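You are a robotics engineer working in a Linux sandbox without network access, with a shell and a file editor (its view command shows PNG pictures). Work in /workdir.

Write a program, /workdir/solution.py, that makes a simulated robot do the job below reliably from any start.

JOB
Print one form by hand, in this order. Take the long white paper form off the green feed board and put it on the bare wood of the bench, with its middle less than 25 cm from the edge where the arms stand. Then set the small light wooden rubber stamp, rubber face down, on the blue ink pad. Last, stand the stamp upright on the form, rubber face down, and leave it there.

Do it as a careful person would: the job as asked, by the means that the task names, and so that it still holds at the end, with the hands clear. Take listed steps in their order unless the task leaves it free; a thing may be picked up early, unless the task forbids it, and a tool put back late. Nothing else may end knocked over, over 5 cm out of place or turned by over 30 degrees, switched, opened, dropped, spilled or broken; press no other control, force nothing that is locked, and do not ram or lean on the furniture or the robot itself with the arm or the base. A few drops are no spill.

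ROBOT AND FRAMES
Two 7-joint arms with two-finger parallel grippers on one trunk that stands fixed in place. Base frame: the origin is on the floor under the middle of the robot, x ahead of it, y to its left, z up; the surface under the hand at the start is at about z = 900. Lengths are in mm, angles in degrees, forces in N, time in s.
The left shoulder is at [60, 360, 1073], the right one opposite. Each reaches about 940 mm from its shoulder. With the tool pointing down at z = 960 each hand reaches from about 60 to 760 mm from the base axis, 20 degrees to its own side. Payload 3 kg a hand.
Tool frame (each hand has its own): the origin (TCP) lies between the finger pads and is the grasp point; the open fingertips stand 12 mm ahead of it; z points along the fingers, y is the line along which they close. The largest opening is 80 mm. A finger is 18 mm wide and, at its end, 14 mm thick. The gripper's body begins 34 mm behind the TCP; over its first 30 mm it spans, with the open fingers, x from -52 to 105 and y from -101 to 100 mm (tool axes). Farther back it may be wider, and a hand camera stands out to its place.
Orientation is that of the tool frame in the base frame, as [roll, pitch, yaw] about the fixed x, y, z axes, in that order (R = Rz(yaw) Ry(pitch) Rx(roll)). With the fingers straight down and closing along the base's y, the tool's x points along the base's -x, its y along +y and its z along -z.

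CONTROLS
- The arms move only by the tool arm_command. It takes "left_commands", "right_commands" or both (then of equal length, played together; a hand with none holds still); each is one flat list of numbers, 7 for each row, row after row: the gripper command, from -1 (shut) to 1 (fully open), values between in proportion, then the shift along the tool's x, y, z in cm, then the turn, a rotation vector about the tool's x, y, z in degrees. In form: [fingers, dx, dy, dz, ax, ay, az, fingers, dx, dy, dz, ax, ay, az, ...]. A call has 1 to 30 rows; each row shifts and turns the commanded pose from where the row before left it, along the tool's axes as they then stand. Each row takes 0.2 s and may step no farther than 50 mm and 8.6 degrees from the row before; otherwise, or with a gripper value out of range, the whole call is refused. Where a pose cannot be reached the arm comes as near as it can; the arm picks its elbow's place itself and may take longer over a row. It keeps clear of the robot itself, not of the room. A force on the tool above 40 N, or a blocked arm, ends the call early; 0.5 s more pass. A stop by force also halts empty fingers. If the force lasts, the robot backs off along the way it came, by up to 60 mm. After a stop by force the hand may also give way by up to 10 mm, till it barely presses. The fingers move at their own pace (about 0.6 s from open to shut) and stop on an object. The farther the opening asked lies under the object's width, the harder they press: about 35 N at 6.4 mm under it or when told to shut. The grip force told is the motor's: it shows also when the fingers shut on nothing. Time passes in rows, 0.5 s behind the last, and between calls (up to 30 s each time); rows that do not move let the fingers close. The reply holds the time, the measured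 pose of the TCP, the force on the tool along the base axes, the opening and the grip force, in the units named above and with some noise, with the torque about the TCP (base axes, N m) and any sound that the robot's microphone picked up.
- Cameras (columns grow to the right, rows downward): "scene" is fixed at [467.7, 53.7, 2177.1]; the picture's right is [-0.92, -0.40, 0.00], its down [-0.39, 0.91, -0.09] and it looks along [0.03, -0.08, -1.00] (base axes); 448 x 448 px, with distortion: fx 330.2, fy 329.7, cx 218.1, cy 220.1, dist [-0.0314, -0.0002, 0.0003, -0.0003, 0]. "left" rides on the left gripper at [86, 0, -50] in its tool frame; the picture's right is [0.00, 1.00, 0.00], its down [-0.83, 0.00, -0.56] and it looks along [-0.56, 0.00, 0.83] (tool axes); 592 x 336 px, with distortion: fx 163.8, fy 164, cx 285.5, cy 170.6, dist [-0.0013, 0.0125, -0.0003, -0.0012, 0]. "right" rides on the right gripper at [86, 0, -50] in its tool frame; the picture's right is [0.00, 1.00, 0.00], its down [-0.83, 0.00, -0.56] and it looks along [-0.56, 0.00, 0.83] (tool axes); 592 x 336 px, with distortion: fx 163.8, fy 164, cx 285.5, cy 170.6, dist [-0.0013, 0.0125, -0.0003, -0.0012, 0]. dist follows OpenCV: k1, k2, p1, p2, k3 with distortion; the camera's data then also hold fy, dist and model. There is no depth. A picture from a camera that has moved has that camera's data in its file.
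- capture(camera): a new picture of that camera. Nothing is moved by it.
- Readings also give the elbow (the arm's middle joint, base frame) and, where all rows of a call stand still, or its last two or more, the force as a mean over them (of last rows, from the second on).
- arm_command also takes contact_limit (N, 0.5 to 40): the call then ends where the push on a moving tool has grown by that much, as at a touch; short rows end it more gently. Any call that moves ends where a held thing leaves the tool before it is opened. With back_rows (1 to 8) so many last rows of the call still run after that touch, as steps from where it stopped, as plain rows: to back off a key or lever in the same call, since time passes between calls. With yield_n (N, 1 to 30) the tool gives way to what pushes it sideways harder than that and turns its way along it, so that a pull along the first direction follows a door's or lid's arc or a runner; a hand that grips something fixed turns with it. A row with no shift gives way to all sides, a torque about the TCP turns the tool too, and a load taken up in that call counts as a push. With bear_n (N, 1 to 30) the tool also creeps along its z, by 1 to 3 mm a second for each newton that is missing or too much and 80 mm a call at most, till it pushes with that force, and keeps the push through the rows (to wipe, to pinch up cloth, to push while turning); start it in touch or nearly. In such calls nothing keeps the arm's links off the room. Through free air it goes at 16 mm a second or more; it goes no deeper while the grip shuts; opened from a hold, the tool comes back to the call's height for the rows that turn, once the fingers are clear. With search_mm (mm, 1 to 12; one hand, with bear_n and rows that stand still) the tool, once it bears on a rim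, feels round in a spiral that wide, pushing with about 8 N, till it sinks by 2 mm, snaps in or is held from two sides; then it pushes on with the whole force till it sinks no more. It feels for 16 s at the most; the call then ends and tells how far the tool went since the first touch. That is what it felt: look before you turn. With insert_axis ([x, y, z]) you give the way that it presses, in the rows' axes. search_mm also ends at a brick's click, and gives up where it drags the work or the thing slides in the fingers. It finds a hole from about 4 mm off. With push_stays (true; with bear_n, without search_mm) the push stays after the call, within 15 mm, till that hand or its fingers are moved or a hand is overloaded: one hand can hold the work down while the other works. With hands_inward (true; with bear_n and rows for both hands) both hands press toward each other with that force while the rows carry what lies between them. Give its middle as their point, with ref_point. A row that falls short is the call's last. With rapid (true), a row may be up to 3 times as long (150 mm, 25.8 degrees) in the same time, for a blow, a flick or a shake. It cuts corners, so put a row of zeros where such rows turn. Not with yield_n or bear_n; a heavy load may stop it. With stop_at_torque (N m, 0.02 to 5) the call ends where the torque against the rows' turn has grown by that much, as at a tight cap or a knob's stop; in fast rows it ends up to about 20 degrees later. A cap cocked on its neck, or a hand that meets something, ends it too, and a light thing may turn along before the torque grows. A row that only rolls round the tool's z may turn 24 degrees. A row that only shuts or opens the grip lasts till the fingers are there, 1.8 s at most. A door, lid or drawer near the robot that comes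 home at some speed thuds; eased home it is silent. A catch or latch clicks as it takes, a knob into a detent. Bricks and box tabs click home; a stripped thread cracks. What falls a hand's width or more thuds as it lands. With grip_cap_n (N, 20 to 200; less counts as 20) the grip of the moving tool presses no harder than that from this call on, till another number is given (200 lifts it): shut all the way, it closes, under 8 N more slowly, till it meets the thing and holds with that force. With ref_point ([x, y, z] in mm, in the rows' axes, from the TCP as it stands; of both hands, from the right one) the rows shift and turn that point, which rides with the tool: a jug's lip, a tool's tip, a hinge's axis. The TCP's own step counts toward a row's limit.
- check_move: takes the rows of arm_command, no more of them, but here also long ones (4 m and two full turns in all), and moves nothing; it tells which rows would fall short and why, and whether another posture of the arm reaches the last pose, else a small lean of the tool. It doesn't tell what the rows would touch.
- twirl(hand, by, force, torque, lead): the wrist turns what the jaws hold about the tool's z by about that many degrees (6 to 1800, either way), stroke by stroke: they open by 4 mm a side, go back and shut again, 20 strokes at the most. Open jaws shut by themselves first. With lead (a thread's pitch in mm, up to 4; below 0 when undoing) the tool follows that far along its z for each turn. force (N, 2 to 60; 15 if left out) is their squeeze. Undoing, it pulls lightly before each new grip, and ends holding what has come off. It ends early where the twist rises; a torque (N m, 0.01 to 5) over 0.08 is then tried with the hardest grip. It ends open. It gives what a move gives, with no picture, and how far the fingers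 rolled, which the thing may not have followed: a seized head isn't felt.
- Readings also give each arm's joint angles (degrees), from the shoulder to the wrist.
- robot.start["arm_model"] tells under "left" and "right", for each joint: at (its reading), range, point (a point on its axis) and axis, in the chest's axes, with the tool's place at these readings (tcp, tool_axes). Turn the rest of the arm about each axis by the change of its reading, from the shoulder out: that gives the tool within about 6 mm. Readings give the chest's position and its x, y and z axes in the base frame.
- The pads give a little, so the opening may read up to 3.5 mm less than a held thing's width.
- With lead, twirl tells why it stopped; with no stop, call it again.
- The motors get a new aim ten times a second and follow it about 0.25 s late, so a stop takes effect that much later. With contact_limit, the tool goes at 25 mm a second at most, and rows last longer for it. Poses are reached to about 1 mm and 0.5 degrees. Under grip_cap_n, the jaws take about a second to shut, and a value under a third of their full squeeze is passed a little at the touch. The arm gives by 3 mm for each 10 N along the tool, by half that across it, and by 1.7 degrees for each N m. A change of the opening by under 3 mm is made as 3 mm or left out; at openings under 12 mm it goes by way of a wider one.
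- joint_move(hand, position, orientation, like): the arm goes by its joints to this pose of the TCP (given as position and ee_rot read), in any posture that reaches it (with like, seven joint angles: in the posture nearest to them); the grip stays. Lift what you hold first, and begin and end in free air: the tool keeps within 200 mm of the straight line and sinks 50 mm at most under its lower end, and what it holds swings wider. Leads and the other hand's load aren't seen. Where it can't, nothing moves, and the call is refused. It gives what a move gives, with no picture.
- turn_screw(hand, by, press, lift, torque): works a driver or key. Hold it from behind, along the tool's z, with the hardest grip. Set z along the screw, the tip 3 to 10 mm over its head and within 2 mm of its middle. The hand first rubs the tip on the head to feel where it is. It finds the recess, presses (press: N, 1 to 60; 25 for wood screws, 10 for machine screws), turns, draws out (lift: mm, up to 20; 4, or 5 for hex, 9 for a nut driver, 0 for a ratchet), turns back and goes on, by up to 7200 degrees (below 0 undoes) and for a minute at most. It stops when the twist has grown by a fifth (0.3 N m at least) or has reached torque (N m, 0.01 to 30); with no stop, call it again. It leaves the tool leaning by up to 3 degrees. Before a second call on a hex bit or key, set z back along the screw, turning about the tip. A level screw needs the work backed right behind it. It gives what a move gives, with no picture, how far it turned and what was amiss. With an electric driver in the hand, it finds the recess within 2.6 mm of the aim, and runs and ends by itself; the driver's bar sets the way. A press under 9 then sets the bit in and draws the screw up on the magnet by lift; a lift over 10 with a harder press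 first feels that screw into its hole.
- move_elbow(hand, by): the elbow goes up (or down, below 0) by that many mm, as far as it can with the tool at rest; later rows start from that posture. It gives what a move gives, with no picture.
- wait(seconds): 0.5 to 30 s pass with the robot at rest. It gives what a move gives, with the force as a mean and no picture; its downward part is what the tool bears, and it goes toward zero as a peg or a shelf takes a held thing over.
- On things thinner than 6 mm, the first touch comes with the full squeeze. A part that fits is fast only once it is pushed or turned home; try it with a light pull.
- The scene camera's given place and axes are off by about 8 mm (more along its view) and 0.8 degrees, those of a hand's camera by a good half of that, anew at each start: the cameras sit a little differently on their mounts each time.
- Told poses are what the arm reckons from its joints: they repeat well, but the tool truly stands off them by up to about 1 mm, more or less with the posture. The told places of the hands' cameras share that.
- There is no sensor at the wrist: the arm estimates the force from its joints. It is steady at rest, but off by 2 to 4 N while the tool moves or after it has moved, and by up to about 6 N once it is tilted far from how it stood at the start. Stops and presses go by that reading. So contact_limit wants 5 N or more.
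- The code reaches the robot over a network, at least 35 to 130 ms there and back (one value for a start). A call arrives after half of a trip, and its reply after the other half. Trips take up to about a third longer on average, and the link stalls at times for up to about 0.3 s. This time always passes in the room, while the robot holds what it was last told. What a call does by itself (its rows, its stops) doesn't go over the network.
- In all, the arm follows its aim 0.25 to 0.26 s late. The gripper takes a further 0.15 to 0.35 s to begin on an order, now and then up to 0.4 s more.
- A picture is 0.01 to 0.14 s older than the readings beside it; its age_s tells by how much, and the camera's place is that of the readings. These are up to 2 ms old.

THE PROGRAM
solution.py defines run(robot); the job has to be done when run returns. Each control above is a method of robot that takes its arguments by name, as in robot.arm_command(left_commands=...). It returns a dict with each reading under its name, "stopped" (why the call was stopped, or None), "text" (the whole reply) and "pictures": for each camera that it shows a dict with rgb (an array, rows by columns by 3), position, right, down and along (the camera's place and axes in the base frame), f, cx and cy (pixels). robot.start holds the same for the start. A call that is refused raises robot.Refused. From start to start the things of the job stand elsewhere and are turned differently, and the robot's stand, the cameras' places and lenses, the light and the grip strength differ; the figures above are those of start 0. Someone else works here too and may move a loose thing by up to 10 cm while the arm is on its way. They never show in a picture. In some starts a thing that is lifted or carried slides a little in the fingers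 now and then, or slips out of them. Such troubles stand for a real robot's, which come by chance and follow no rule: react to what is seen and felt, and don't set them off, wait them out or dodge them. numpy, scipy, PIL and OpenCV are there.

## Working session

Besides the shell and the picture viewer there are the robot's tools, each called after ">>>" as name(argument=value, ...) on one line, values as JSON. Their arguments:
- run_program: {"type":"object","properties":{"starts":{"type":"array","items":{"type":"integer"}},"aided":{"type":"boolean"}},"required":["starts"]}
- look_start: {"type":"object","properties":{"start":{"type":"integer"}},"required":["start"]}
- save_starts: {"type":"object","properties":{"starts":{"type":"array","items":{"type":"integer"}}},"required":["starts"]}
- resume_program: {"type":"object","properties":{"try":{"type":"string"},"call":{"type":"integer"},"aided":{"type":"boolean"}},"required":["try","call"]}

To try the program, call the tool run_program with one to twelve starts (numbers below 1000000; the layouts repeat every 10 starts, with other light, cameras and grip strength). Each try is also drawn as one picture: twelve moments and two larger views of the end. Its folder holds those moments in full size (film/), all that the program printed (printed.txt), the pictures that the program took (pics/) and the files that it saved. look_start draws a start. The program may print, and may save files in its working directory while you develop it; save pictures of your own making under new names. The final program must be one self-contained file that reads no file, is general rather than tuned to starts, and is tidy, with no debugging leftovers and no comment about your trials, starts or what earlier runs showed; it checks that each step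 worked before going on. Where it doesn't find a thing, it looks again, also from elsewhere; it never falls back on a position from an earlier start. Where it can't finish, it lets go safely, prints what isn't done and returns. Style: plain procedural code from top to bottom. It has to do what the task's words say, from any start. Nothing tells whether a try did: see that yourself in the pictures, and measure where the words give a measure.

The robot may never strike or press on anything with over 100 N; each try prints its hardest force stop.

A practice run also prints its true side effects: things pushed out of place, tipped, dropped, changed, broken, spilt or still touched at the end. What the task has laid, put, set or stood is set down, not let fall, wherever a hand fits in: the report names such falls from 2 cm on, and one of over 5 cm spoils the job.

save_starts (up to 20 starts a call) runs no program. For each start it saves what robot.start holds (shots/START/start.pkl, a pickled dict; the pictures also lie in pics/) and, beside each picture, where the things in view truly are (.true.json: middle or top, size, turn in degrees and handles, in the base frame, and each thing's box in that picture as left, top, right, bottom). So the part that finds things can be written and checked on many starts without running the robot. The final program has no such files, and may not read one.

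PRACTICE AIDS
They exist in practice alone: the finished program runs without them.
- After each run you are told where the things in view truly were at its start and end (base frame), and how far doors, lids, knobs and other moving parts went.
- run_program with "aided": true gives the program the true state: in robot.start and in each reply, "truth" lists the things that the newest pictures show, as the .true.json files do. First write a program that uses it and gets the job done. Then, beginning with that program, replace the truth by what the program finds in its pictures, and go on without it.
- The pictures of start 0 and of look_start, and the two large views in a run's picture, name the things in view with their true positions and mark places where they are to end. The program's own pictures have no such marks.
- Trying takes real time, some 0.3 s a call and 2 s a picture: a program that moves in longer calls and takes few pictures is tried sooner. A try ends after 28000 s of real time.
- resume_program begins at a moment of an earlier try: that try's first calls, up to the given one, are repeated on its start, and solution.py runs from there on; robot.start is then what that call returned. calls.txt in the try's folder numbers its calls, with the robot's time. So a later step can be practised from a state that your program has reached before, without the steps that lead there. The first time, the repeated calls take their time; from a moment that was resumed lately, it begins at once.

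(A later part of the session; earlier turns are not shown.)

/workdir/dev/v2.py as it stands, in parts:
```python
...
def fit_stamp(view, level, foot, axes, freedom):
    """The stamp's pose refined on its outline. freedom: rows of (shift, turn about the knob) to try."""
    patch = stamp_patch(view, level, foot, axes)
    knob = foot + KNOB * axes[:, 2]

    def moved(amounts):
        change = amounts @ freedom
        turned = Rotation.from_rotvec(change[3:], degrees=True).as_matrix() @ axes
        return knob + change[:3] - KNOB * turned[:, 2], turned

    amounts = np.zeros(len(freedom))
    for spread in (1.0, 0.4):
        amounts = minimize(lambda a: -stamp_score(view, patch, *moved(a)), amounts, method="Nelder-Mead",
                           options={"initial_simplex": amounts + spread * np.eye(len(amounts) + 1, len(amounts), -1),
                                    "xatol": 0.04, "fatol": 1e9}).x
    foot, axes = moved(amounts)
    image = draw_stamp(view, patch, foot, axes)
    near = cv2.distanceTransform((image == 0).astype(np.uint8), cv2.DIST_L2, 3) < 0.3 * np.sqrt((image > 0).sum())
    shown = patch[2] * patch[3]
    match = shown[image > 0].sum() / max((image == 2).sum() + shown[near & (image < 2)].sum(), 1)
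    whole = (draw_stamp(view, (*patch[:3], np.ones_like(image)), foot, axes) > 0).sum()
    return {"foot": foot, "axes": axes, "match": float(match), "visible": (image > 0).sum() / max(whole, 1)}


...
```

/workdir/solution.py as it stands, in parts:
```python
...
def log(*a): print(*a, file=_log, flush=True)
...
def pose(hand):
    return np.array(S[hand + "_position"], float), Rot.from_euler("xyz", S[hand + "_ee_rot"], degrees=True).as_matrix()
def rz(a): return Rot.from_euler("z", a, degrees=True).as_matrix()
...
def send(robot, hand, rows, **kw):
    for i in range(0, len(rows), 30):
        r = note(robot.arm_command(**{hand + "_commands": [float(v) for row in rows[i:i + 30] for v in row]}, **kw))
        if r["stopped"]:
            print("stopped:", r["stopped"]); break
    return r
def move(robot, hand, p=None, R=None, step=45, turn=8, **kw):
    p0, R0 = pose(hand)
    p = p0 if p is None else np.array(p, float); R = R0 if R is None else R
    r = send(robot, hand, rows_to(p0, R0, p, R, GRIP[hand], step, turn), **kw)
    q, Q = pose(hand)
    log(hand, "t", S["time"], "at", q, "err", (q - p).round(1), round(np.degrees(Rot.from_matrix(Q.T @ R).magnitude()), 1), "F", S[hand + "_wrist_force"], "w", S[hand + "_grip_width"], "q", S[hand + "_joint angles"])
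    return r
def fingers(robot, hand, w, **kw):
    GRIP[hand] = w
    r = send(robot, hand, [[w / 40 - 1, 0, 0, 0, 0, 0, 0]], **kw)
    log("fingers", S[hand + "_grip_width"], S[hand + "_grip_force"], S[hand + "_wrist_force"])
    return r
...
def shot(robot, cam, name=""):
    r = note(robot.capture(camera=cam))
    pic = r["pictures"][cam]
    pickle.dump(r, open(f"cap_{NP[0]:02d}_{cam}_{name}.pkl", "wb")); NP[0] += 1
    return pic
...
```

```bash
cd /workdir; cat > dev/main.py <<'E'
"""Print one form by hand: lay the form on the bench, ink the stamp, stand it on the form.

Lengths are in mm and angles in degrees, in the base frame. The axes of a thing or a tool are the
columns of a matrix. Everything is located with the two hand cameras.
"""
import cv2
import numpy as np
from scipy.optimize import least_squares, minimize
from scipy.spatial.transform import Rotation

UP = np.array([0.0, 0.0, 1.0])
SIDE = {"left": 1, "right": -1}
OTHER = {"left": "right", "right": "left"}

# Heights and sizes of the things.
BENCH = 900.0
PAD_TOP = BENCH + 14
BOARD_TOP = BENCH + 86
FORM = np.array([400.0, 160.0])
BOARD = np.array([550.0, 260.0])
PAD = np.array([96.0, 58.0])
TIN = np.array([110.0, 216.0])   # the pad's tin, with room for its open lid on either side
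KNOB = 61.0                      # from the stamp's rubber face to the widest part of its knob

# The stamp's shape, as the corners of three convex parts, and the ways in which it can rest.
CIRCLE = np.linspace(0, 2 * np.pi, 16, endpoint=False)
BLOCK = np.array([[x, y, z] for z in (15.5, 4.5) for x in (-30, 30) for y in (-14.5, 14.5)])
NECK = np.array([[r * np.cos(a), r * np.sin(a), z] for z, r in ((15.5, 8.5), (37, 7.7)) for a in CIRCLE])
BULB = np.array([[r * np.cos(a), r * np.sin(a), z] for a in CIRCLE
                 for z, r in ((36, 7.7), (55, 14.2), (61, 15.2), (67, 14.4), (73, 9.5), (78, 1))])
RESTS = (([0, 0], 0.0), ([90, 0], 15.5), ([0, 110], 30.0))   # turns about x and y, height of the foot
ON_A_TOP = np.diag([5.0, 5, 5, 10, 10, 10])[[0, 1, 5]]       # shifts and turns that a fit may try
ANY_WAY = np.diag([4.0, 4, 4, 6, 6, 8])

# Standard colours, to which every picture is brought.
WOOD = np.array([120.0, 96.0, 74.0])
WHITE = np.array([235.0, 232.0, 228.0])

CELL = 5.0            # of the map of the bench
CARRY_HEIGHT = 30.0   # of the stamp's face over the bench, where the way is clear

readings = {}   # the latest readings
opening = {}    # the opening last asked of each hand
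cameras = {}    # each hand camera's mounting error and colours
known = {}      # the bench's edge, and where the things were last seen


class Unfinished(Exception):
    """The job cannot go on."""


# ---------------------------------------------------------------- geometry

def turn(axes, degrees):
    return Rotation.from_euler(axes, degrees, degrees=True).as_matrix()


def angle_between(axes, other):
    return np.degrees(Rotation.from_matrix(axes.T @ other).magnitude())


def heading_of(vector):
    return float(np.degrees(np.arctan2(vector[1], vector[0])))


def tilt_of(axes):
    return float(np.degrees(np.arccos(np.clip(axes[2, 2], -1, 1))))


def wrap(angle, period=360):
    return (angle + period / 2) % period - period / 2


def at_height(point, z):
    return np.array([point[0], point[1], z])


def ramp(values, low, high):
    return np.clip((values - low) / (high - low), 0, 1)


def grid(x0, x1, y0, y1, z, step):
    x, y = np.meshgrid(np.arange(x0, x1, step), np.arange(y0, y1, step), indexing="ij")
    return np.stack([x, y, np.full(x.shape, float(z))], -1)


def outside(points, rectangle, size):
    """How far the points lie outside a level rectangle; below 0 inside it."""
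    local = (points - rectangle["middle"]) @ turn("z", rectangle["yaw"])
    return (np.abs(local[..., :2]) - size / 2).max(-1)


def inward(points):
    """Distance from the bench's front edge."""
    return (points - known["edge"]) @ turn("z", known["bench yaw"])[:, 0]


# ---------------------------------------------------------------- arms

def pose(hand):
    return np.array(readings[hand + "_position"], float), turn("xyz", readings[hand + "_ee_rot"])


def tool(heading, lean=0.0, roll=0.0):
    """Tool axes: fingers down, leant toward the heading, then rolled about the fingers."""
    return turn("z", heading) @ turn("y", -lean) @ np.diag([-1.0, 1.0, -1.0]) @ turn("z", roll)


def shoulder(hand):
    return np.array([60.0, 360.0 * SIDE[hand], 1073.0])


def bearing(hand, point):
    return heading_of(point - shoulder(hand))


def slack(hand, points, axes):
    """How far the wrist stays from full stretch and from full fold with the tool in this pose."""
    wrist = points - 207 * axes[:, 2] - shoulder(hand)
    along = wrist @ axes[:, 2]
    span = np.hypot(along, np.sqrt(np.maximum((wrist ** 2).sum(-1) - along ** 2, 0)) - 88)
    return np.minimum(719 - span, span - 225)


def rows_through(hand, poses, step, twist):
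    point, axes = pose(hand)
    rows = []
    for goal, goal_axes in poses:
        swing = Rotation.from_matrix(axes.T @ goal_axes).as_rotvec(degrees=True)
        count = int(max(np.linalg.norm(goal - point) / step, np.linalg.norm(swing) / twist)) + 1
        for i in range(count):
            now = axes @ Rotation.from_rotvec(swing * i / count, degrees=True).as_matrix()
            rows.append([opening[hand] / 40 - 1, *((goal - point) @ now / count / 10), *(swing / count)])
        point, axes = goal, goal_axes
    return rows


def play(robot, hand, rows, **options):
    """Run the rows; False if they were stopped."""
    for first in range(0, len(rows), 30):
        commands = [float(value) for row in rows[first:first + 30] for value in row]
        readings.update(robot.arm_command(**{hand + "_commands": commands}, **options))
        if readings["stopped"]:
            return False
    return True


def move(robot, hand, *poses, step=45.0, twist=8.0, **options):
    """Take the tool through the poses in straight lines; True if it got there."""
    ran = play(robot, hand, rows_through(hand, poses, step, twist), **options)
    point, axes = pose(hand)
    return ran and np.linalg.norm(point - poses[-1][0]) < 6 and angle_between(axes, poses[-1][1]) < 3


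def set_fingers(robot, hand, width):
    opening[hand] = width
    play(robot, hand, [[width / 40 - 1, 0, 0, 0, 0, 0, 0]] * 2)


def rise(robot, hand, z):
    point, axes = pose(hand)
    return point[2] >= z or move(robot, hand, (at_height(point, z), axes), step=30)


def hover(robot, hand, point, axes):
    """Take the empty hand to a pose over the bench by a high way, or by its joints if that falls short."""
    start, start_axes = pose(hand)
    way = []
    if np.linalg.norm((point - start)[:2]) > 130 or angle_between(start_axes, axes) > 100:
        level = BENCH + 210
        way = [(at_height(start, max(start[2], level)), start_axes)]
        if angle_between(start_axes, axes) > 100:
            between = at_height((start + point) / 2, max(point[2], level))
            way.append((between, tool(bearing(hand, between))))
        way.append((at_height(point, max(point[2], level)), axes))
    if move(robot, hand, *way, (point, axes)):
        return True
    rise(robot, hand, BENCH + 210)
    above = at_height(point, max(point[2], BENCH + 230))
    try:
        readings.update(robot.joint_move(hand=hand, position=above.tolist(), like=known[hand + " posture"],
                                         orientation=Rotation.from_matrix(axes).as_euler("xyz", degrees=True).tolist()))
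    except robot.Refused:
        return False
    return move(robot, hand, (point, axes))


def park(robot, hand):
    """Put the hand high up on its own side, from where it overlooks the front of the bench."""
    point = np.array([270.0, 380.0 * SIDE[hand], BENCH + 400])
    if np.linalg.norm(pose(hand)[0] - point) > 10:
        opening[hand] = 80
        if not hover(robot, hand, point, tool(0)):
            raise Unfinished(f"the {hand} arm cannot get out of the way")


# ---------------------------------------------------------------- cameras

def project(view, points):
    """Pixels of base frame points; far outside the picture for points that are not in view."""
    local = (points - view["eye"]) @ view["axes"].T
    depth = np.maximum(local[..., 2], 1e-3)
    x, y = local[..., 0] / depth, local[..., 1] / depth
    r = np.minimum(x * x + y * y, 6.0)
    k1, k2, p1, p2, k3 = view["dist"]
    gain = 1 + r * (k1 + r * (k2 + r * k3))
    lens = np.stack([x * gain + 2 * p1 * x * y + p2 * (r + 2 * x * x),
                     y * gain + 2 * p2 * x * y + p1 * (r + 2 * y * y)], -1)
    return np.clip(lens * view["focal"] + view["middle"], -2000, 2000)


def unproject(view, pixels, z):
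    """Where the pixels' lines of sight meet the level z."""
    lens = (np.asarray(pixels, float).reshape(-1, 1, 2) - view["middle"]) / view["focal"]
    flat = cv2.undistortPointsIter(lens, np.eye(3), view["dist"], None, None, (cv2.TERM_CRITERIA_COUNT, 30, 0))
    rays = np.c_[flat[:, 0], np.ones(len(flat))] @ view["axes"]
    return view["eye"] + rays * (z - view["eye"][2]) / np.minimum(rays[:, 2:], -1e-3)


def sample(view, image, points):
    """The image's values at a grid of base frame points, and which of the points are in sight."""
    pixels = project(view, points).astype(np.float32)
    return cv2.remap(image, pixels, None, cv2.INTER_LINEAR), cv2.remap(view["free"], pixels, None, cv2.INTER_NEAREST) > 0


def paint(view, points, image, value, origin=(0, 0), zoom=1):
    """Fill the outline of a convex body in an image."""
    pixels = ((project(view, points) - origin + 0.5) * zoom - 0.5) * 16
    cv2.fillConvexPoly(image, cv2.convexHull(pixels.round().astype(np.int32)), value, cv2.LINE_8, 4)


def remount(view, error):
    """The view with its camera shifted and turned along its own axes."""
    twist = Rotation.from_rotvec(error[3:], degrees=True).as_matrix()
    return dict(view, eye=view["eye"] + error[:3] @ view["axes"], axes=twist @ view["axes"])


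def snapshot(robot, hand):
    """An uncorrected view from a hand at rest; "free" marks the pixels that the hand does not hide."""
    readings.update(robot.wait(seconds=0.5))
    picture = robot.capture(camera=hand)["pictures"][hand]
    free = np.ones(picture["rgb"].shape[:2], np.uint8)
    free[int(0.6 * len(free)):] = 0
    return {"rgb": picture["rgb"].astype(np.float32), "free": free, "eye": np.array(picture["position"], float),
            "axes": np.array([picture["right"], picture["down"], picture["along"]], float),
            "focal": np.array([picture["f"], picture.get("fy", picture["f"])]),
            "middle": np.array([picture["cx"], picture["cy"]]),
            "dist": np.array(picture.get("dist", np.zeros(5)), float),
            "hand": pose(hand), "width": readings[hand + "_grip_width"]}


def develop(view, hand):
    """The view with its mounting error taken out, in standard colours and exposed by the wood in it."""
    error, gains, gamma = cameras[hand]
    view = remount(view, error)
    point, axes = view["hand"]
    free = np.ones_like(view["free"])
    free[int(0.86 * len(free)):] = 0
    for side in (1, -1):
        finger = np.array([[x, side * (view["width"] / 2 + y), z] for x in (-13, 13)
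                           for y, z in ((-2, 15), (18, 15), (-2, -34), (36, -34))])
        paint(view, point + finger @ axes.T, free, 0)
    view["free"] = free
    rgb = cv2.GaussianBlur((gains * view["rgb"] ** gamma).astype(np.float32), (0, 0), 0.7) + 1
    colours, seen = sample(view, rgb, grid(200, 640, -700, 600, BENCH, 6))
    wood = colours[seen & is_wood(colours)]
    if len(wood) < 200:
        wood = WOOD[None] * [1.05, 1, 0.95]
    exposure = float(np.clip(WOOD[1] / np.median(wood[:, 1]), 0.75, 1.3))
    return dict(view, rgb=rgb * exposure, yellow=exposure * float(np.percentile(wood[:, 0] - wood[:, 2], 90)))


def look(robot, hand):
    return develop(snapshot(robot, hand), hand)


def wood_colour(view):
    colours, seen = sample(view, view["rgb"], grid(280, 460, -600, 500, BENCH, 8))
    return np.median(colours[seen], axis=0)


def learn_colours(views):
    """Channel gains and a gamma that bring a camera's white and wood to their standard colours."""
    wood = np.median([wood_colour(view) for view in views], axis=0)
    pixels = np.concatenate([cv2.blur(view["rgb"], (3, 3)).reshape(-1, 3) for view in views])
    light = pixels.sum(1)
    white = np.median(pixels[light >= np.percentile(light, 98.5)], axis=0)
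    gamma = np.log(WOOD[1] / WHITE[1]) / np.log(wood[1] / white[1])
    share = 0.4 if white.max() > 250 else 0.2   # a clipped white tells less about the colour cast
    return (WHITE / white ** gamma) ** (1 - share) * (WOOD / wood ** gamma) ** share, gamma


def match_grain(views):
    """Marks in the bench's wood that two views share: (first view, second view, pixels in each)."""
    step, half, search = 1.5, 16, 14
    rim = half + search
    x, y, _ = np.mean([view["eye"] for view in views], axis=0)
    points = grid(x - 200, x + 360, y - 350, y + 350, BENCH, step)
    details, usable, matches = [], [], []
    for view in views:
        rgb, seen = sample(view, view["rgb"], points)
        grey = np.log(rgb.mean(2) + 10)
        details.append(cv2.GaussianBlur(grey, (0, 0), 1.5) - cv2.GaussianBlur(grey, (0, 0), 8))
        wooden = np.abs(np.log(cv2.blur(rgb, (3, 3)) + 10) - np.log(wood_colour(view) + 10)).max(2) < 0.6
        mask = cv2.erode((seen & wooden).astype(np.uint8), np.ones((2 * half + 7, 2 * half + 7)))
        usable.append(np.pad(mask[rim:-rim, rim:-rim], rim))
    for i, j in zip(*np.triu_indices(len(views), 1)):
        marks = cv2.goodFeaturesToTrack(details[i], 60, 0.01, 16, mask=usable[i] & usable[j], blockSize=11)
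        found = []
        for col, row in [] if marks is None else marks[:, 0].astype(int):
            patch = details[i][row - half:row + half + 1, col - half:col + half + 1]
            around = details[j][row - rim:row + rim + 1, col - rim:col + rim + 1]
            likeness = cv2.matchTemplate(around, patch, cv2.TM_CCOEFF_NORMED)
            _, best, _, (c, r) = cv2.minMaxLoc(likeness)
            if best > 0.75 and min(r, c) > 0 and max(r, c) < 2 * search:
                fine = [(a - b) / (2 * (a + b - 2 * best) - 1e-9)
                        for a, b in (likeness[[r - 1, r + 1], c], likeness[r, [c - 1, c + 1]])]
                shift = step * np.array([r - search + fine[0], c - search + fine[1], 0])
                found.append([points[row, col], points[row, col] + shift])
        if found:
            found = np.array(found)
            matches.append((i, j, project(views[i], found[:, 0]), project(views[j], found[:, 1])))
    return matches


def mounting_error(views):
    """The camera's error that makes the views agree on the bench, and on how many marks they then agree."""
    error, agreed = np.zeros(6), 0
    for softness in (4.0, 1.0):
        matches = match_grain([remount(view, error) for view in views])
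        if not matches:
            break

        def gaps(trial):
            moved = [remount(view, trial) for view in views]
            return np.concatenate([unproject(moved[i], a, BENCH) - unproject(moved[j], b, BENCH)
                                   for i, j, a, b in matches])[:, :2]

        error = least_squares(lambda e: np.r_[gaps(e).ravel(), e / [5, 5, 5, 0.6, 0.6, 0.6]], error,
                              loss="cauchy", f_scale=softness, x_scale=[1, 1, 1, 0.2, 0.2, 0.2]).x
        agreed = int((np.linalg.norm(gaps(error), axis=1) < 2).sum())
    return error, agreed


def calibrate(robot, hand):
    """Learn a hand camera's mounting and colours from views of the bench; returns the view from the park."""
    views = []
    for x, y, z, heading in ((400, 270, 240, 55), (360, 330, 280, 30)):
        for sense in (-1, 1):
            hover(robot, hand, np.array([x, y * SIDE[hand], BENCH + z]), tool(sense * heading * SIDE[hand]))
            views.append(snapshot(robot, hand))
        park(robot, hand)
        views.append(snapshot(robot, hand))
        error, agreed = mounting_error(views)
        if agreed >= 40:
            cameras[hand] = (error, *learn_colours(views))
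            return develop(views[-1], hand)
    raise Unfinished(f"the {hand} camera does not show the bench clearly")


# ---------------------------------------------------------------- colours, each as a level from 0 to 1

def is_wood(rgb):
    r, g, b = np.moveaxis(np.log(rgb + 1), -1, 0)
    return (np.abs(r + b - 2 * g) < 0.16) & (np.abs(r - b - 0.55) < 0.35) & (np.abs(g - np.log(0.9 * WOOD[1])) < 0.48)


def light_wood(view):
    r, g, b = cv2.split(view["rgb"])
    lit = ramp((r - b) / view["yellow"], 1.05, 1.45) * ramp(b / r, 0.82, 0.76)
    shaded = ramp(b / r, 0.52, 0.44) * ramp(r, 35, 50)
    return np.maximum(lit, shaded) * ramp((g - b) / np.maximum(r - b, 5), 0.25, 0.35) * ramp(g / r, 0.95, 0.91)


def ink_blue(view):
    r, g, b = cv2.split(view["rgb"])
    return ramp(b - r, 15, 75) * ramp((g - r) / np.maximum(b - r, 10), 0.12, 0.24)


def paper_white(view):
    r, g, b = cv2.split(view["rgb"])
    return (ramp(np.minimum(r, b), 120, 210) * ramp(np.abs(r - b) / (r + b), 0.12, 0.05)
            * ramp((2 * g - r - b) / g, 0.11, 0.04))


def board_green(view):
    r, g, b = cv2.split(view["rgb"])
    return (ramp((2 * g - r - b) / g, 0.04, 0.09) * ramp(g, 100, 130) * ramp((g - r) / g, -0.06, -0.02)
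            * ramp(b / g, 0.75, 0.85))


def without(view, level):
    """The view with the pixels of some colour, and their fringe, counted as out of sight."""
    return dict(view, free=view["free"] * (cv2.dilate(level, np.ones((5, 5))) < 0.7))


# ---------------------------------------------------------------- flat things

def search_rectangle(view, level, size, z, area, beside=None):
    """The rectangle that the level fills best, with a score up to 1. beside: a colour that borders on it."""
    step, band = size.max() / 60, size.min() / 6
    points = grid(*area, z, step)
    values, seen = sample(view, level, points)
    signed = (2 * values - 1) * seen
    neighbour = None if beside is None else sample(view, beside, points)[0] * seen
    span = int(np.hypot(*(size + 2 * band)) / 2 / step) + 1
    offsets = grid(-span, span + 1, -span, span + 1, 0, 1) * step
    best = {"score": -np.inf}
    for yaw in range(0, 180, 4):
        out = outside(offsets, {"middle": 0, "yaw": yaw}, size)
        inside, rim = (out < 0).astype(np.float32), ((out > 0) & (out < band)).astype(np.float32)
        score = cv2.filter2D(signed, -1, (inside / inside.sum() - rim / rim.sum()) / 2, borderType=cv2.BORDER_CONSTANT)
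        if neighbour is not None:
            share = cv2.filter2D(neighbour, -1, rim / rim.sum(), borderType=cv2.BORDER_CONSTANT)
            score *= ramp(share, -0.15, 0.15)
        cell = np.unravel_index(score.argmax(), score.shape)
        if score[cell] > best["score"]:
            best = {"middle": points[cell], "yaw": float(yaw), "score": float(score[cell])}
    return best


def find_edges(view, level, points, normals, reach):
    """Where the level drops along each normal, within reach of its point, and where it clearly does."""
    steps = np.linspace(-reach - 3, reach + 3, 61)
    values, seen = sample(view, level, points[:, None] + normals[:, None] * steps[:, None])
    width = max(2, round(3 / (steps[1] - steps[0])))
    drop = (values[:, :-2 * width] - values[:, 2 * width:]) * (seen[:, :-2 * width] & seen[:, 2 * width:])
    drop = cv2.GaussianBlur(drop, (2 * width + 1, 1), 0)
    return points + normals * steps[width + drop.argmax(1), None], drop.max(1) > 0.2


def fit_rectangle(view, level, guess, size):
    """The guess refined on its edges, with its size as seen and the share of each side that was found."""
    normals = np.repeat([[1.0, 0, 0], [-1, 0, 0], [0, 1, 0], [0, -1, 0]], 20, axis=0)
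    outline = normals + np.tile(np.linspace(-0.9, 0.9, 20), 4)[:, None] * np.cross(UP, normals)
    z = guess["middle"][2]
    fit = np.r_[guess["middle"][:2], guess["yaw"], size]
    for reach in (size.min() / 6, size.min() / 12):
        axes = turn("z", fit[2])
        points = at_height(fit, z) + (outline * at_height(fit[3:] / 2, 0)) @ axes.T
        edges, clear = find_edges(view, level, points, normals @ axes.T, reach)

        def gaps(trial):
            local = (edges - at_height(trial, z)) @ turn("z", trial[2])
            return (local * normals).sum(1) - np.abs(normals[:, :2]) @ trial[3:] / 2

        start = fit
        fit = least_squares(lambda f: np.r_[gaps(f)[clear], 0.3 * (f[3:] - size), 0.02 * (f - start)], start,
                            loss="cauchy", f_scale=reach / 5).x
    found = (clear & (np.abs(gaps(fit)) < size.min() / 25)).reshape(4, -1).mean(1)
    return dict(guess, middle=at_height(fit, z), yaw=fit[2], size=fit[3:], found=found)


def well_seen(rectangle, size, least_score):
    """Whether a short and a long side were found, with the right size and colour between the sides."""
    found = rectangle["found"]
    return (rectangle["score"] > least_score and found[:2].max() >= 0.5 and found[2:].max() >= 0.5
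            and found.sum() >= 1.5 and np.abs(rectangle["size"] - size).max() < 0.13 * size.min())


def find_pad(view):
    level, view = ink_blue(view), without(view, light_wood(view))
    points = grid(130, 720, -850, 600, PAD_TOP, 4)
    values, seen = sample(view, level, points)
    blue = cv2.blur(values * seen, (13, 13))
    x, y, _ = points[np.unravel_index(blue.argmax(), blue.shape)]
    guess = search_rectangle(view, level, PAD, PAD_TOP, (x - 120, x + 120, y - 120, y + 120))
    pad = fit_rectangle(view, level, guess, PAD)
    return pad if well_seen(pad, PAD, 0.33) else None


def find_form_on_board(view):
    level = paper_white(view)
    guess = search_rectangle(view, level, FORM, BOARD_TOP, (450, 1300, -750, 500), board_green(view))
    form = fit_rectangle(view, level, guess, FORM)
    return form if well_seen(form, FORM, 0.5) else None


def find_form_on_bench(view):
    level = paper_white(view)
    guess = search_rectangle(view, level, FORM, BENCH, (50, 900, -750, 700))
    form = fit_rectangle(view, level, guess, FORM)
    return form if well_seen(form, FORM, 0.45) else None


def find_board(view):
    level, view = board_green(view), without(view, paper_white(view))
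    board = fit_rectangle(view, level, search_rectangle(view, level, BOARD, BOARD_TOP, (400, 1400, -850, 500)), BOARD)
    return board if well_seen(board, BOARD, 0.3) else None


def find_bench_edge(views):
    """The bench's front edge, as the line where the wood's colour sets in: a point of it and the bench's yaw."""
    levels = [np.clip(view["rgb"][..., 0] - view["rgb"][..., 2], 0, 45) for view in views]
    best, edge = 10.0, None
    for yaw in np.arange(-15, 15.1, 0.5):
        points = grid(60, 420, -350, 351, BENCH, 3)[:, ::4] @ turn("z", yaw).T
        total = count = 0
        for view, level in zip(views, levels):
            values, seen = sample(view, level, points)
            both = seen[4:] & seen[:-4]
            total, count = total + ((values[4:] - values[:-4]) * both).sum(1), count + both.sum(1)
        onset = cv2.GaussianBlur(total / np.maximum(count, 40), (1, 5), 0).ravel()
        if onset.max() > best:
            best, edge = onset.max(), (turn("z", yaw) @ [66 + 3 * onset.argmax(), 0, BENCH], float(yaw))
    return edge


# ---------------------------------------------------------------- the stamp

def stamp_patch(view, level, foot, axes):
    """The part of a level image around the stamp, enlarged."""
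    pixels = project(view, foot + np.vstack([BLOCK, BULB]) @ axes.T)
    extent, limit = np.ptp(pixels, axis=0).max(), np.array(level.shape[::-1])
    low = np.clip(pixels.min(0) - extent / 2, 0, limit - 4).astype(int)
    high = np.clip(pixels.max(0) + extent / 2, low + 4, limit).astype(int)
    zoom = int(np.clip(100 / max(extent, 1), 1, 4))
    crop = np.s_[low[1]:high[1], low[0]:high[0]]
    return {"origin": low, "zoom": zoom, "level": cv2.resize(level[crop], None, fx=zoom, fy=zoom),
            "free": cv2.resize(view["free"][crop], None, fx=zoom, fy=zoom, interpolation=cv2.INTER_NEAREST)}


def draw_stamp(view, patch, foot, axes):
    """2 where the stamp must show light wood, 1 where it may: the block's sides bear a label."""
    image = np.zeros_like(patch["free"])
    shows_back = (view["eye"] - foot) @ axes[:, 2] > 20
    for part, value in ((BLOCK, 1), (BLOCK[:4], 2 if shows_back else 1), (NECK, 2), (BULB, 2)):
        paint(view, foot + part @ axes.T, image, value, patch["origin"], patch["zoom"])
    return image


def stamp_score(view, patch, foot, axes):
    image, signed = draw_stamp(view, patch, foot, axes) * patch["free"], 2 * patch["level"] - 1
    return float(signed[image == 2].sum() + np.maximum(signed[image == 1], -0.2).sum())


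def fit_stamp(view, level, foot, axes, freedom):
    """The stamp's pose refined on its outline, how well it matches (up to 1) and how much of it is in sight."""
    patch = stamp_patch(view, level, foot, axes)

    def moved(amounts):
        change = amounts @ freedom
        turned = Rotation.from_rotvec(change[3:], degrees=True).as_matrix() @ axes
        return foot + change[:3] + KNOB * (axes - turned)[:, 2], turned

    best = np.zeros(len(freedom))
    for spread in (1.0, 0.4):
        simplex = best + spread * np.eye(len(best) + 1, len(best), -1)
        best = minimize(lambda amounts: -stamp_score(view, patch, *moved(amounts)), best, method="Nelder-Mead",
                        options={"initial_simplex": simplex, "xatol": 0.04, "fatol": np.inf}).x
    whole = draw_stamp(view, patch, *moved(best))
    image, shown = whole * patch["free"], patch["level"] * patch["free"]
    near = cv2.distanceTransform((image == 0).astype(np.uint8), cv2.DIST_L2, 3) < 0.3 * np.sqrt((image > 0).sum())
    match = shown[image > 0].sum() / max((image == 2).sum() + shown[near & (image < 2)].sum(), 1)
    foot, axes = moved(best)
    corners = project(view, foot + np.vstack([BLOCK, BULB]) @ axes.T)
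    framed = ((corners > 0) & (corners < level.shape[::-1])).all(1).mean()
    return {"foot": foot, "axes": axes, "knob": foot + KNOB * axes[:, 2], "match": float(match),
            "visible": framed * (image > 0).sum() / max((whole > 0).sum(), 1)}


def surface_under(point):
    on_pad = known.get("pad") is not None and outside(point, known["pad"], PAD) < 0
    return PAD_TOP if on_pad else BENCH


def find_stamp(view):
    """The stamp, standing or lying on the bench, or None."""
    level = light_wood(view)
    count, _, stats, middles = cv2.connectedComponentsWithStats(((level > 0.5) * view["free"]).astype(np.uint8))
    best, best_rank = None, 0.76
    for i in range(1, count):
        spot = unproject(view, middles[i], BENCH + 35)[0]
        local = view["axes"] @ (spot - view["eye"])
        area = stats[i, cv2.CC_STAT_AREA] * local[2] ** 3 / np.linalg.norm(local) / view["focal"].prod()
        if not (700 < area < 5000 and -30 < inward(spot) < 520 and abs(spot[1]) < 750):
            continue
        for tumble, height in RESTS:
            guesses = []
            for yaw in range(0, 360 if height else 180, 20):
                axes = turn("z", yaw) @ turn("xy", tumble)
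                z = surface_under(spot) + height + 36 * axes[2, 2]
                guesses.append((unproject(view, middles[i], z)[0] - 36 * axes[:, 2], axes))
            patch = stamp_patch(view, level, *guesses[0])
            guesses.sort(key=lambda guess: -stamp_score(view, patch, *guess))
            for guess in guesses[:2]:
                fit = fit_stamp(view, level, *guess, ON_A_TOP)
                rank = fit["match"] - (0.03 if height else 0)
                if fit["visible"] > 0.8 and rank > best_rank:
                    best, best_rank = fit, rank
    return best


def stands_on(stamp, rectangle, size, margin):
    corners = stamp["foot"] + BLOCK @ stamp["axes"].T
    return tilt_of(stamp["axes"]) < 8 and outside(corners, rectangle, size).max() < -margin


# ---------------------------------------------------------------- finding things and free room

MAP = grid(100, 780, -850, 700, BENCH, CELL)


def update_map(views):
    """Note where the views show bare wood; what none of them shows stays as it was."""
    shown, bare = np.zeros(MAP.shape[:2], bool), np.zeros(MAP.shape[:2], bool)
    for view in views:
        colours, seen = sample(view, view["rgb"], MAP)
        sight = MAP - view["eye"]
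        seen &= np.hypot(sight[..., 0], sight[..., 1]) < -1.7 * sight[..., 2]
        shown, bare = shown | seen, bare | (seen & is_wood(colours))
    bare = cv2.morphologyEx(bare.astype(np.uint8), cv2.MORPH_CLOSE, np.ones((6, 6))) > 0
    known["bare"] = np.where(shown, bare, known.get("bare", False))


def clearance(free):
    """For each cell of the map, the distance to the nearest cell of the bench that is not free."""
    return CELL * cv2.distanceTransform((free | (inward(MAP) < 20)).astype(np.uint8), cv2.DIST_L2, 5)


def map_value(values, points):
    cells = np.round((points - MAP[0, 0])[..., :2] / CELL).astype(int)
    return values[np.clip(cells[..., 0], 0, len(values) - 1), np.clip(cells[..., 1], 0, values.shape[1] - 1)]


def near_stamp(radius):
    return np.linalg.norm((MAP - known["stamp"]["foot"])[..., :2], axis=-1) < radius


def search(robot, name, finder, first_hand):
    """Look for a thing from one place after another, with both hands."""
    for x, y, z, heading in ((330, 330, 340, 0), (480, 200, 300, 0), (330, 520, 260, 20), (280, 100, 260, -30)):
        for hand in (first_hand, OTHER[first_hand]):
            park(robot, OTHER[hand])
            opening[hand] = 80
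            hover(robot, hand, np.array([x, y * SIDE[hand], BENCH + z]), tool(heading * SIDE[hand]))
            found = finder(look(robot, hand))
            if found is not None:
                return found
    raise Unfinished(f"the {name} cannot be found")


def survey(robot, views=None):
    """From both parks: where the bench is bare, and where the pad and the stamp are."""
    if views is None:
        for hand in SIDE:
            park(robot, hand)
        views = [look(robot, hand) for hand in SIDE]
    update_map(views)
    pads = [pad for pad in map(find_pad, views) if pad is not None]
    known["pad"] = pads[-1] if pads else search(robot, "ink pad", find_pad, "right")
    stamps = [stamp for stamp in map(find_stamp, views) if stamp is not None]
    known["stamp"] = max(stamps, key=lambda s: s["match"]) if stamps else search(robot, "stamp", find_stamp, "left")
    return views


def get_bearings(robot):
    for hand in SIDE:
        known[hand + " posture"] = list(readings[hand + "_joint angles"])
    views = [calibrate(robot, hand) for hand in SIDE]
    edge = find_bench_edge(views) or search(robot, "bench's edge", lambda view: find_bench_edge([view]), "right")
    known["edge"], known["bench yaw"] = edge
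    survey(robot, views)


# ---------------------------------------------------------------- step 1: the form

def across(form):
    """The direction across the form that leads away from the robot."""
    direction = turn("z", form["yaw"])[:, 1]
    return direction * np.sign(direction[0])


def sheet_poses(hand, origin, direction, steps):
    """Poses of a hand that pinches a sheet by its faces, from (ahead, up, lean) steps."""
    return [(origin + ahead * direction + up * UP, tool(heading_of(direction), lean, 90 * SIDE[hand]))
            for ahead, up, lean in steps]


def pinch_poses(hand, edge, direction):
    """Over the form's edge, before it and around it; then up, turning so that the sheet comes to hang flat."""
    return sheet_poses(hand, edge, direction, ((-45, 110, 55), (-29, 35, 60), (14, 10, 60),
                                               (0, 65, 47), (-45, 125, 28), (-130, 175, 12)))


def laying_poses(hand, middle):
    """Far edge down first, then back and down so that the sheet rolls out; last, out from under it."""
    return sheet_poses(hand, middle, turn("z", known["bench yaw"])[:, 0], (
        (65, 265, 10), (70, 170, 12), (45, 148, 14), (15, 125, 18), (-25, 90, 25), (-50, 55, 30), (-65, 32, 30),
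        (-105, 34, 30), (-95, 130, 15)))


def least_slack(hand, poses):
    return min(slack(hand, point, axes) for point, axes in poses)


def stamping_slack(hand, points):
    """The slack of an upright hand that works the stamp at these points, from its grip up to its first look."""
    return np.minimum(*(slack(hand, points * [1, 1, 0] + (BENCH + z) * UP, tool(0)) for z in (60, 170)))


def choose_form_place(hand):
    """The middle of a clear stretch along the front edge that this hand and the pad's hand both reach."""
    room = clearance(known["bare"] & (outside(MAP, known["pad"], TIN) > 0) & ~near_stamp(40))
    axes = turn("z", known["bench yaw"])
    sheet = grid(-80, 81, -200, 201, 0, 20) @ axes.T
    pad_hand = max(SIDE, key=lambda h: stamping_slack(h, known["pad"]["middle"]))

    def merit(middle):
        reach = min(least_slack(hand, laying_poses(hand, middle)), stamping_slack(pad_hand, middle))
        apart = abs(middle[1] + 100 * SIDE[pad_hand])   # leave the middle free for handing the stamp over
        return 3 * min(map_value(room, middle + sheet).min(), 40) + 2 * min(reach, 35) - 0.1 * apart

    return max((known["edge"] + axes @ [125, along, 0] for along in range(-400, 401, 10)), key=merit)


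def view_form_on_board(robot):
    """The form and the board as seen from close by, or None if the form is not on the board."""
    hand, point, heading = "right", np.array([500.0, -200.0, BENCH + 340]), 0.0
    for attempt in range(4):
        park(robot, OTHER[hand])
        opening[hand] = 80
        hover(robot, hand, point, tool(heading, 15))
        view = look(robot, hand)
        form = find_form_on_board(view)
        board = form and find_board(view)
        if board and form["found"].min() >= 0.5:
            return form, board
        if form:
            point = at_height(form["middle"] - (230 + 30 * attempt) * across(form), BENCH + 300)
            heading = heading_of(across(form))
            hand = max(SIDE, key=lambda h: min(slack(h, point, tool(heading, 15)), 30) + (h == hand))
        else:
            hand = OTHER[hand]
            point, heading = np.array([520.0, 60.0 * attempt * SIDE[hand], BENCH + 320]), -20.0 * SIDE[hand]
    return None


def pinch_form(robot, form, edge):
    """Take the form by its overhanging edge and lift it; returns the hand that holds it, or None."""
    direction = across(form)
    hand = max(SIDE, key=lambda h: least_slack(h, pinch_poses(h, edge, direction)))
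    park(robot, OTHER[hand])
    opening[hand] = 60
    over, before, *_ = pinch_poses(hand, edge, direction)
    if not (hover(robot, hand, *over) and move(robot, hand, before, step=25)):
        move(robot, hand, over)
        return None
    view = look(robot, hand)
    points = edge + np.linspace(0, 60, 13)[:, None] * before[1][:, 0]
    seen, clear = find_edges(view, paper_white(view), points, np.tile(-direction, (13, 1)), 22)
    if clear.mean() > 0.6:
        edge = edge + direction * np.median((seen - edge)[clear] @ direction)
        _, before, around, *lift = pinch_poses(hand, edge, direction)
        if move(robot, hand, before, around, step=8, contact_limit=10):
            set_fingers(robot, hand, 0)
            if holds_form(hand) and move(robot, hand, *lift, step=15, twist=4) and holds_form(hand):
                return hand
            set_fingers(robot, hand, 60)
    if pose(hand)[0][2] < over[0][2]:
        move(robot, hand, before, over, step=20)
    return None


def holds_form(hand):
    return 0.5 < readings[hand + "_grip_width"] < 6


def lay_form(robot, hand):
    """Carry the hanging form to a clear place and roll it out there."""
    update_map([look(robot, OTHER[hand])])
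    over, *down, out, away = laying_poses(hand, choose_form_place(hand))
    if move(robot, hand, over, step=25, twist=4) and holds_form(hand):
        move(robot, hand, *down, step=14, twist=4)
    set_fingers(robot, hand, 25)
    if pose(hand)[0][2] < BENCH + 60:
        move(robot, hand, out, away, step=15)


def view_form_on_bench(robot, hand):
    park(robot, OTHER[hand])
    opening[hand] = 80
    for x, y in ((330, 60 * SIDE[hand]), (470, 0), (330, 300 * SIDE[hand])):
        hover(robot, hand, np.array([x, y, BENCH + 290]), tool(0))
        form = find_form_on_bench(look(robot, hand))
        if form is not None and form["found"].min() >= 0.3:
            return form
    return None


def form_in_place(form):
    """Whether the form lies flat, wholly on the bench, near enough to the front edge and clear of the pad."""
    sheet = form["middle"] + grid(-200, 201, -80, 81, 0, 20) @ turn("z", form["yaw"]).T
    return (np.abs(form["size"] - FORM).max() < 12 and inward(form["middle"]) < 225 and inward(sheet).min() > 0
            and outside(sheet, known["pad"], PAD + 14).min() > 0)


def place_form(robot):
    for _ in range(5):
        seen = view_form_on_board(robot)
        if seen is None:
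            break
        form, board = seen
        lengthwise = np.array(sorted(np.arange(-100, 101, 5), key=abs))[:, None] * turn("z", form["yaw"])[:, 0]
        edge = form["middle"] - across(form) * form["size"][1] / 2 + lengthwise
        overhang = outside(edge, board, board["size"])
        hand = pinch_form(robot, form, edge[np.argmax(overhang > 34)])
        if hand is None:
            continue
        lay_form(robot, hand)
        form = view_form_on_bench(robot, hand)
        if form is not None and form_in_place(form):
            known["form"] = form
            return
    raise Unfinished("the form could not be laid on the bench")


# ---------------------------------------------------------------- steps 2 and 3: the stamp

def choose_handover(hands):
    """A bare spot that these hands reach, on the way from the stamp to the pad."""
    room = clearance((known["bare"] | near_stamp(70)) & (outside(MAP, known["pad"], TIN) > 0)
                     & (outside(MAP, known["form"], FORM) > 0))
    reach = np.min([stamping_slack(hand, MAP) for hand in hands], axis=0)
    way = np.linalg.norm(MAP - known["stamp"]["foot"], axis=-1) + np.linalg.norm(MAP - known["pad"]["middle"], axis=-1)
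    merit = 2 * np.minimum(room, 80) + 4 * np.minimum(reach, 40) - 0.1 * way - 5 * np.maximum(abs(inward(MAP) - 190) - 90, 0)
    return MAP[np.unravel_index(merit.argmax(), merit.shape)]


def plan_way(start, goal):
    """Corners of a way for the stamp's foot: low round what is in the way if possible, else over it."""
    flat = (outside(MAP, known["pad"], TIN) < 25) | (outside(MAP, known["form"], FORM) < 25)
    room = clearance(known["bare"] | flat | near_stamp(90))
    corners = np.vstack([(start + goal) / 2, MAP[::5, ::5][abs(inward(MAP[::5, ::5]) - 190) < 100]])
    shares = np.linspace(0, 1, 30)[:, None, None]
    points = np.concatenate([start + shares * (corners - start), goal + shares * (corners - goal)])
    needed = np.minimum(55, np.minimum(map_value(room, start), map_value(room, goal)) - CELL)
    clear = map_value(room, points).min(0) >= max(needed, 35)
    length = np.linalg.norm((corners - start)[:, :2], axis=1) + np.linalg.norm((corners - goal)[:, :2], axis=1)
    z = BENCH + (CARRY_HEIGHT if clear.any() else 100)
    return [at_height(point, z) for point in (start, corners[np.argmin(length + 1e4 * ~clear)], goal)]


def holds_stamp(hand):
    return 18 < readings[hand + "_grip_width"] < 35


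def in_hand(hand, stamp):
    """The stamp's foot and axes in the tool's frame."""
    point, axes = pose(hand)
    return (stamp["foot"] - point) @ axes, axes.T @ stamp["axes"]


def holding_pose(grip, foot, axes):
    """The tool's pose that puts the held stamp's foot here, with these axes."""
    tool_axes = axes @ grip[1].T
    return foot - tool_axes @ grip[0], tool_axes


def pick_stamp(robot, hand, heading):
    """Close in on the stamp, looking again at each stage, and grip its knob; returns the grip, or None."""
    park(robot, OTHER[hand])
    opening[hand] = 66
    axes = tool(heading)
    close = np.linalg.norm(pose(hand)[0] - known["stamp"]["knob"]) < 80
    for _ in range(5):
        aim = known["stamp"]["knob"]
        if not hover(robot, hand, aim + (55 if close else 110) * UP, axes):
            return None
        stamp = find_stamp(look(robot, hand))
        if stamp is None and not close:
            return None
        settled = close and stamp is not None and np.linalg.norm(stamp["knob"] - aim) < 8
        known["stamp"], close = stamp or known["stamp"], stamp is not None
        if settled:
            break
    else:
        return None
    above = (stamp["knob"] + 55 * UP, axes)
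    if move(robot, hand, (stamp["knob"] + 38 * UP, axes), (stamp["knob"] - 3 * UP, axes), step=8, contact_limit=8):
        view = look(robot, hand)
        check = fit_stamp(view, light_wood(view), stamp["foot"], stamp["axes"], ON_A_TOP)
        if check["match"] > 0.6 and np.linalg.norm(check["knob"] - stamp["knob"]) < 7:
            set_fingers(robot, hand, 0)
            if holds_stamp(hand):
                grip = in_hand(hand, stamp)
                return grip[0] - [0, (grip[0] + KNOB * grip[1][:, 2])[1], 0], grip[1]
            set_fingers(robot, hand, 66)
    move(robot, hand, above, step=20)
    return None


def check_grip(view, hand, grip):
    """The grip as the view shows it, if the stamp has shifted in the fingers; else the grip as it was."""
    point, axes = pose(hand)
    foot, stamp_axes = point + axes @ grip[0], axes @ grip[1]
    seen = fit_stamp(view, light_wood(view), foot, stamp_axes, ANY_WAY)
    shifted = np.linalg.norm(seen["foot"] - foot) > 6 or angle_between(seen["axes"], stamp_axes) > 6
    return in_hand(hand, seen) if shifted and seen["match"] > 0.8 else grip


def lower_stamp(robot, hand, grip, foot, axes):
    """Lower the stamp till it touches; True if it did so at the height of the surface."""
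    point, tool_axes = holding_pose(grip, foot, axes)
    if not move(robot, hand, (at_height(point, pose(hand)[0][2]), tool_axes), step=20, twist=5) or not holds_stamp(hand):
        return False
    for _ in range(2):
        move(robot, hand, (point - 10 * UP, tool_axes), step=2.2, contact_limit=6)
        if pose(hand)[0][2] < point[2] + 7:
            return holds_stamp(hand)
    return False


def let_go(robot, hand):
    set_fingers(robot, hand, 66)
    point, axes = pose(hand)
    move(robot, hand, (point + 58 * UP, axes), step=20)


def carry_stamp(robot, hand, goal, name=None, finder=None):
    """Pick the stamp up and set it down on the middle of the goal, which the finder looks for again on arrival."""
    start, yaw = known["stamp"]["foot"], heading_of(known["stamp"]["axes"][:, 0])
    swing = bearing(hand, goal["middle"]) - bearing(hand, start)
    extra = wrap(goal["yaw"] - yaw - swing, 180) if finder else 0
    grip = pick_stamp(robot, hand, bearing(hand, start) - extra / 2)
    if grip is None:
        return False
    start, start_yaw = known["stamp"]["foot"], heading_of(known["stamp"]["axes"][:, 0])
    yaw = start_yaw + swing + extra
    done = False
    for beyond, higher in ((45, 0), (45, 0), (110, 15), (60, 110), (45, 0)):
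        yaw += wrap(goal["yaw"] - yaw, 180) if finder else 0
        axes = turn("z", yaw)
        lookout = goal["middle"] - (beyond if finder else 0) * holding_pose(grip, start, axes)[1][:, 0]
        way = plan_way(start, lookout)
        way[-1] = way[-1] + higher * UP
        poses = [holding_pose(grip, p, turn("z", y)) for p, y in zip(way, np.linspace(start_yaw, yaw, 3))]
        move(robot, hand, poses[0], step=15)
        if not (holds_stamp(hand) and move(robot, hand, *poses[1:], step=28, twist=6) and holds_stamp(hand)):
            break
        start, start_yaw = way[-1], yaw
        view = look(robot, hand)
        grip = check_grip(view, hand, grip)
        seen = finder(view) if finder else goal
        if seen is None:
            continue
        near, goal = np.linalg.norm(seen["middle"] - goal["middle"]) < 60, seen
        if finder:
            known[name] = seen
            yaw += wrap(goal["yaw"] - yaw, 180)
        if near and not higher:
            done = lower_stamp(robot, hand, grip, goal["middle"], turn("z", yaw))
            if done or not holds_stamp(hand):
                break
    if holds_stamp(hand) and not done:
        put_aside(robot, hand, grip)
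    let_go(robot, hand)
    return done


def put_aside(robot, hand, grip):
    """Set a stamp that cannot reach its goal down on bare wood."""
    point, axes = pose(hand)
    upright = turn("z", heading_of((axes @ grip[1])[:, 0]))
    spot = choose_handover([hand])
    move(robot, hand, *[holding_pose(grip, p, upright) for p in plan_way(point + axes @ grip[0], spot)], step=28)
    lower_stamp(robot, hand, grip, spot, upright)


def bring_stamp(robot, name, size, margin, finder):
    """Get the stamp to stand on the pad or the form; out of one hand's reach, it changes hands on the bench."""
    for _ in range(8):
        foot, goal = known["stamp"]["foot"], known[name]
        both = {h: min(stamping_slack(h, foot), stamping_slack(h, goal["middle"])) for h in SIDE}
        hand = max(SIDE, key=lambda h: min(both[h], 30) - 0.01 * np.linalg.norm(pose(h)[0] - foot))
        direct = both[hand] > 15
        if direct:
            set_down = carry_stamp(robot, hand, goal, name, finder)
        else:
            hand = max(SIDE, key=lambda h: stamping_slack(h, foot))
            set_down = carry_stamp(robot, hand, {"middle": choose_handover(SIDE)})
        view = look(robot, hand)
        seen = finder(view) if direct else None
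        known[name] = seen or known[name]
        stamp = find_stamp(view)
        if stamp is None:
            survey(robot)
            stamp = known["stamp"]
        known["stamp"] = stamp
        if direct and set_down and stands_on(stamp, known[name], size, margin):
            return
    raise Unfinished(f"the stamp could not be set on the {name}")


# ---------------------------------------------------------------- the job

def run(robot):
    for store in (readings, cameras, known):
        store.clear()
    readings.update(robot.start)
    opening.update(left=80, right=80)
    to_do = ["laying the form on the bench", "setting the stamp on the ink pad", "standing the stamp on the form"]
    try:
        get_bearings(robot)
        place_form(robot)
        to_do.pop(0)
        survey(robot)
        bring_stamp(robot, "pad", PAD, -2, find_pad)
        to_do.pop(0)
        bring_stamp(robot, "form", FORM, 10, find_form_on_bench)
        to_do.pop(0)
        for hand in SIDE:
            park(robot, hand)
        print("The form lies on the bench with the inked stamp standing on it.")
    except (Unfinished, robot.Refused) as trouble:
        print(f"Stopped: {trouble}. Not done: {', '.join(to_do) or 'parking the arms'}.")
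E
cat > dev/harness.py <<'E'


# ======== dev harness
import pickle as _pk, time as _tm, sys as _sys
_log = open("log.txt", "w")
def _L(*a): print(*a, file=_log, flush=True)
def _fmt(v):
    if isinstance(v, dict): return "{" + " ".join(f"{k}={_fmt(x)}" for k, x in v.items() if k not in ("rgb", "free", "knob")) + "}"
    if isinstance(v, np.ndarray):
        if v.shape == (3, 3): return f"[yaw{heading_of(v[:,0]):.0f} tilt{tilt_of(v):.0f}]"
        return str(np.round(v, 1).tolist())
    if isinstance(v, (tuple, list)): return "(" + ", ".join(_fmt(x) for x in v) + ")"
    if isinstance(v, (float, np.floating)): return f"{v:.2f}"
    return str(v)
class _Rec:
    def __init__(s, r): s.r = r; s.start = r.start; s.Refused = r.Refused; s.n = 0; s.k = 0
    def __getattr__(s, name):
        def call(**kw):
            s.n += 1
            rep = getattr(s.r, name)(**kw)
            if name == "capture":
                h = kw["camera"]; T = {t["name"]: t for t in rep.get("truth", [])}
                _pk.dump({"pic": rep["pictures"][h], "hand": h, "readings": {k: v for k, v in readings.items() if k not in ("pictures", "arm_model")}, "truth": T, "known": {k: v for k, v in known.items() if k != "bare"}, "by": _sys._getframe(3).f_code.co_name}, open(f"c{s.n:03d}.pkl", "wb"))
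                _L(s.n, "capture", h, *[f"<{n[-5:]} {T[n].get('centre', T[n].get('top'))} {T[n].get('yaw', '')} {T[n].get('tilt', T[n].get('lies_open', ''))}>" for n in ("overtime form", "rubber stamp", "stamp pad") if n in T])
            elif name == "check_move": _L(s.n, name, {k: v for k, v in rep.items() if k != "truth"})
            elif name != "wait":
                h = kw.get("hand") or ("left" if "left_commands" in kw else "right")
                _L(s.n, name[:5], h, "t", rep["time"], rep[h + "_position"], "w", rep[h + "_grip_width"], "q", [round(q) for q in rep[h + "_joint angles"]], (rep["stopped"] or "")[:90], *[l for l in rep["text"].split("\n") if "sound" in l or "short" in l or "thud" in l])
            return rep
        return call
def _wrap(name):
    f = globals()[name]
    def g(*a, **k):
        r = f(*a, **k)
        if name != "move" or not r: _L("   ", name, _fmt(r))
        return r
    globals()[name] = g
for _n in "move mounting_error find_bench_edge find_pad find_stamp find_form_on_board find_form_on_bench find_board choose_form_place choose_handover plan_way pinch_form pick_stamp check_grip lower_stamp carry_stamp form_in_place stands_on".split() + list(globals().get("_MORE", [])):
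    if _n in globals(): _wrap(_n)
_run = globals().get("_test", run)
def run(robot):
    _run(_Rec(robot))
E
cat dev/main.py dev/harness.py > solution.py; python -c "import ast;ast.parse(open('solution.py').read())"; cd dev; python -c "import main"
```

```text
(no output)
```

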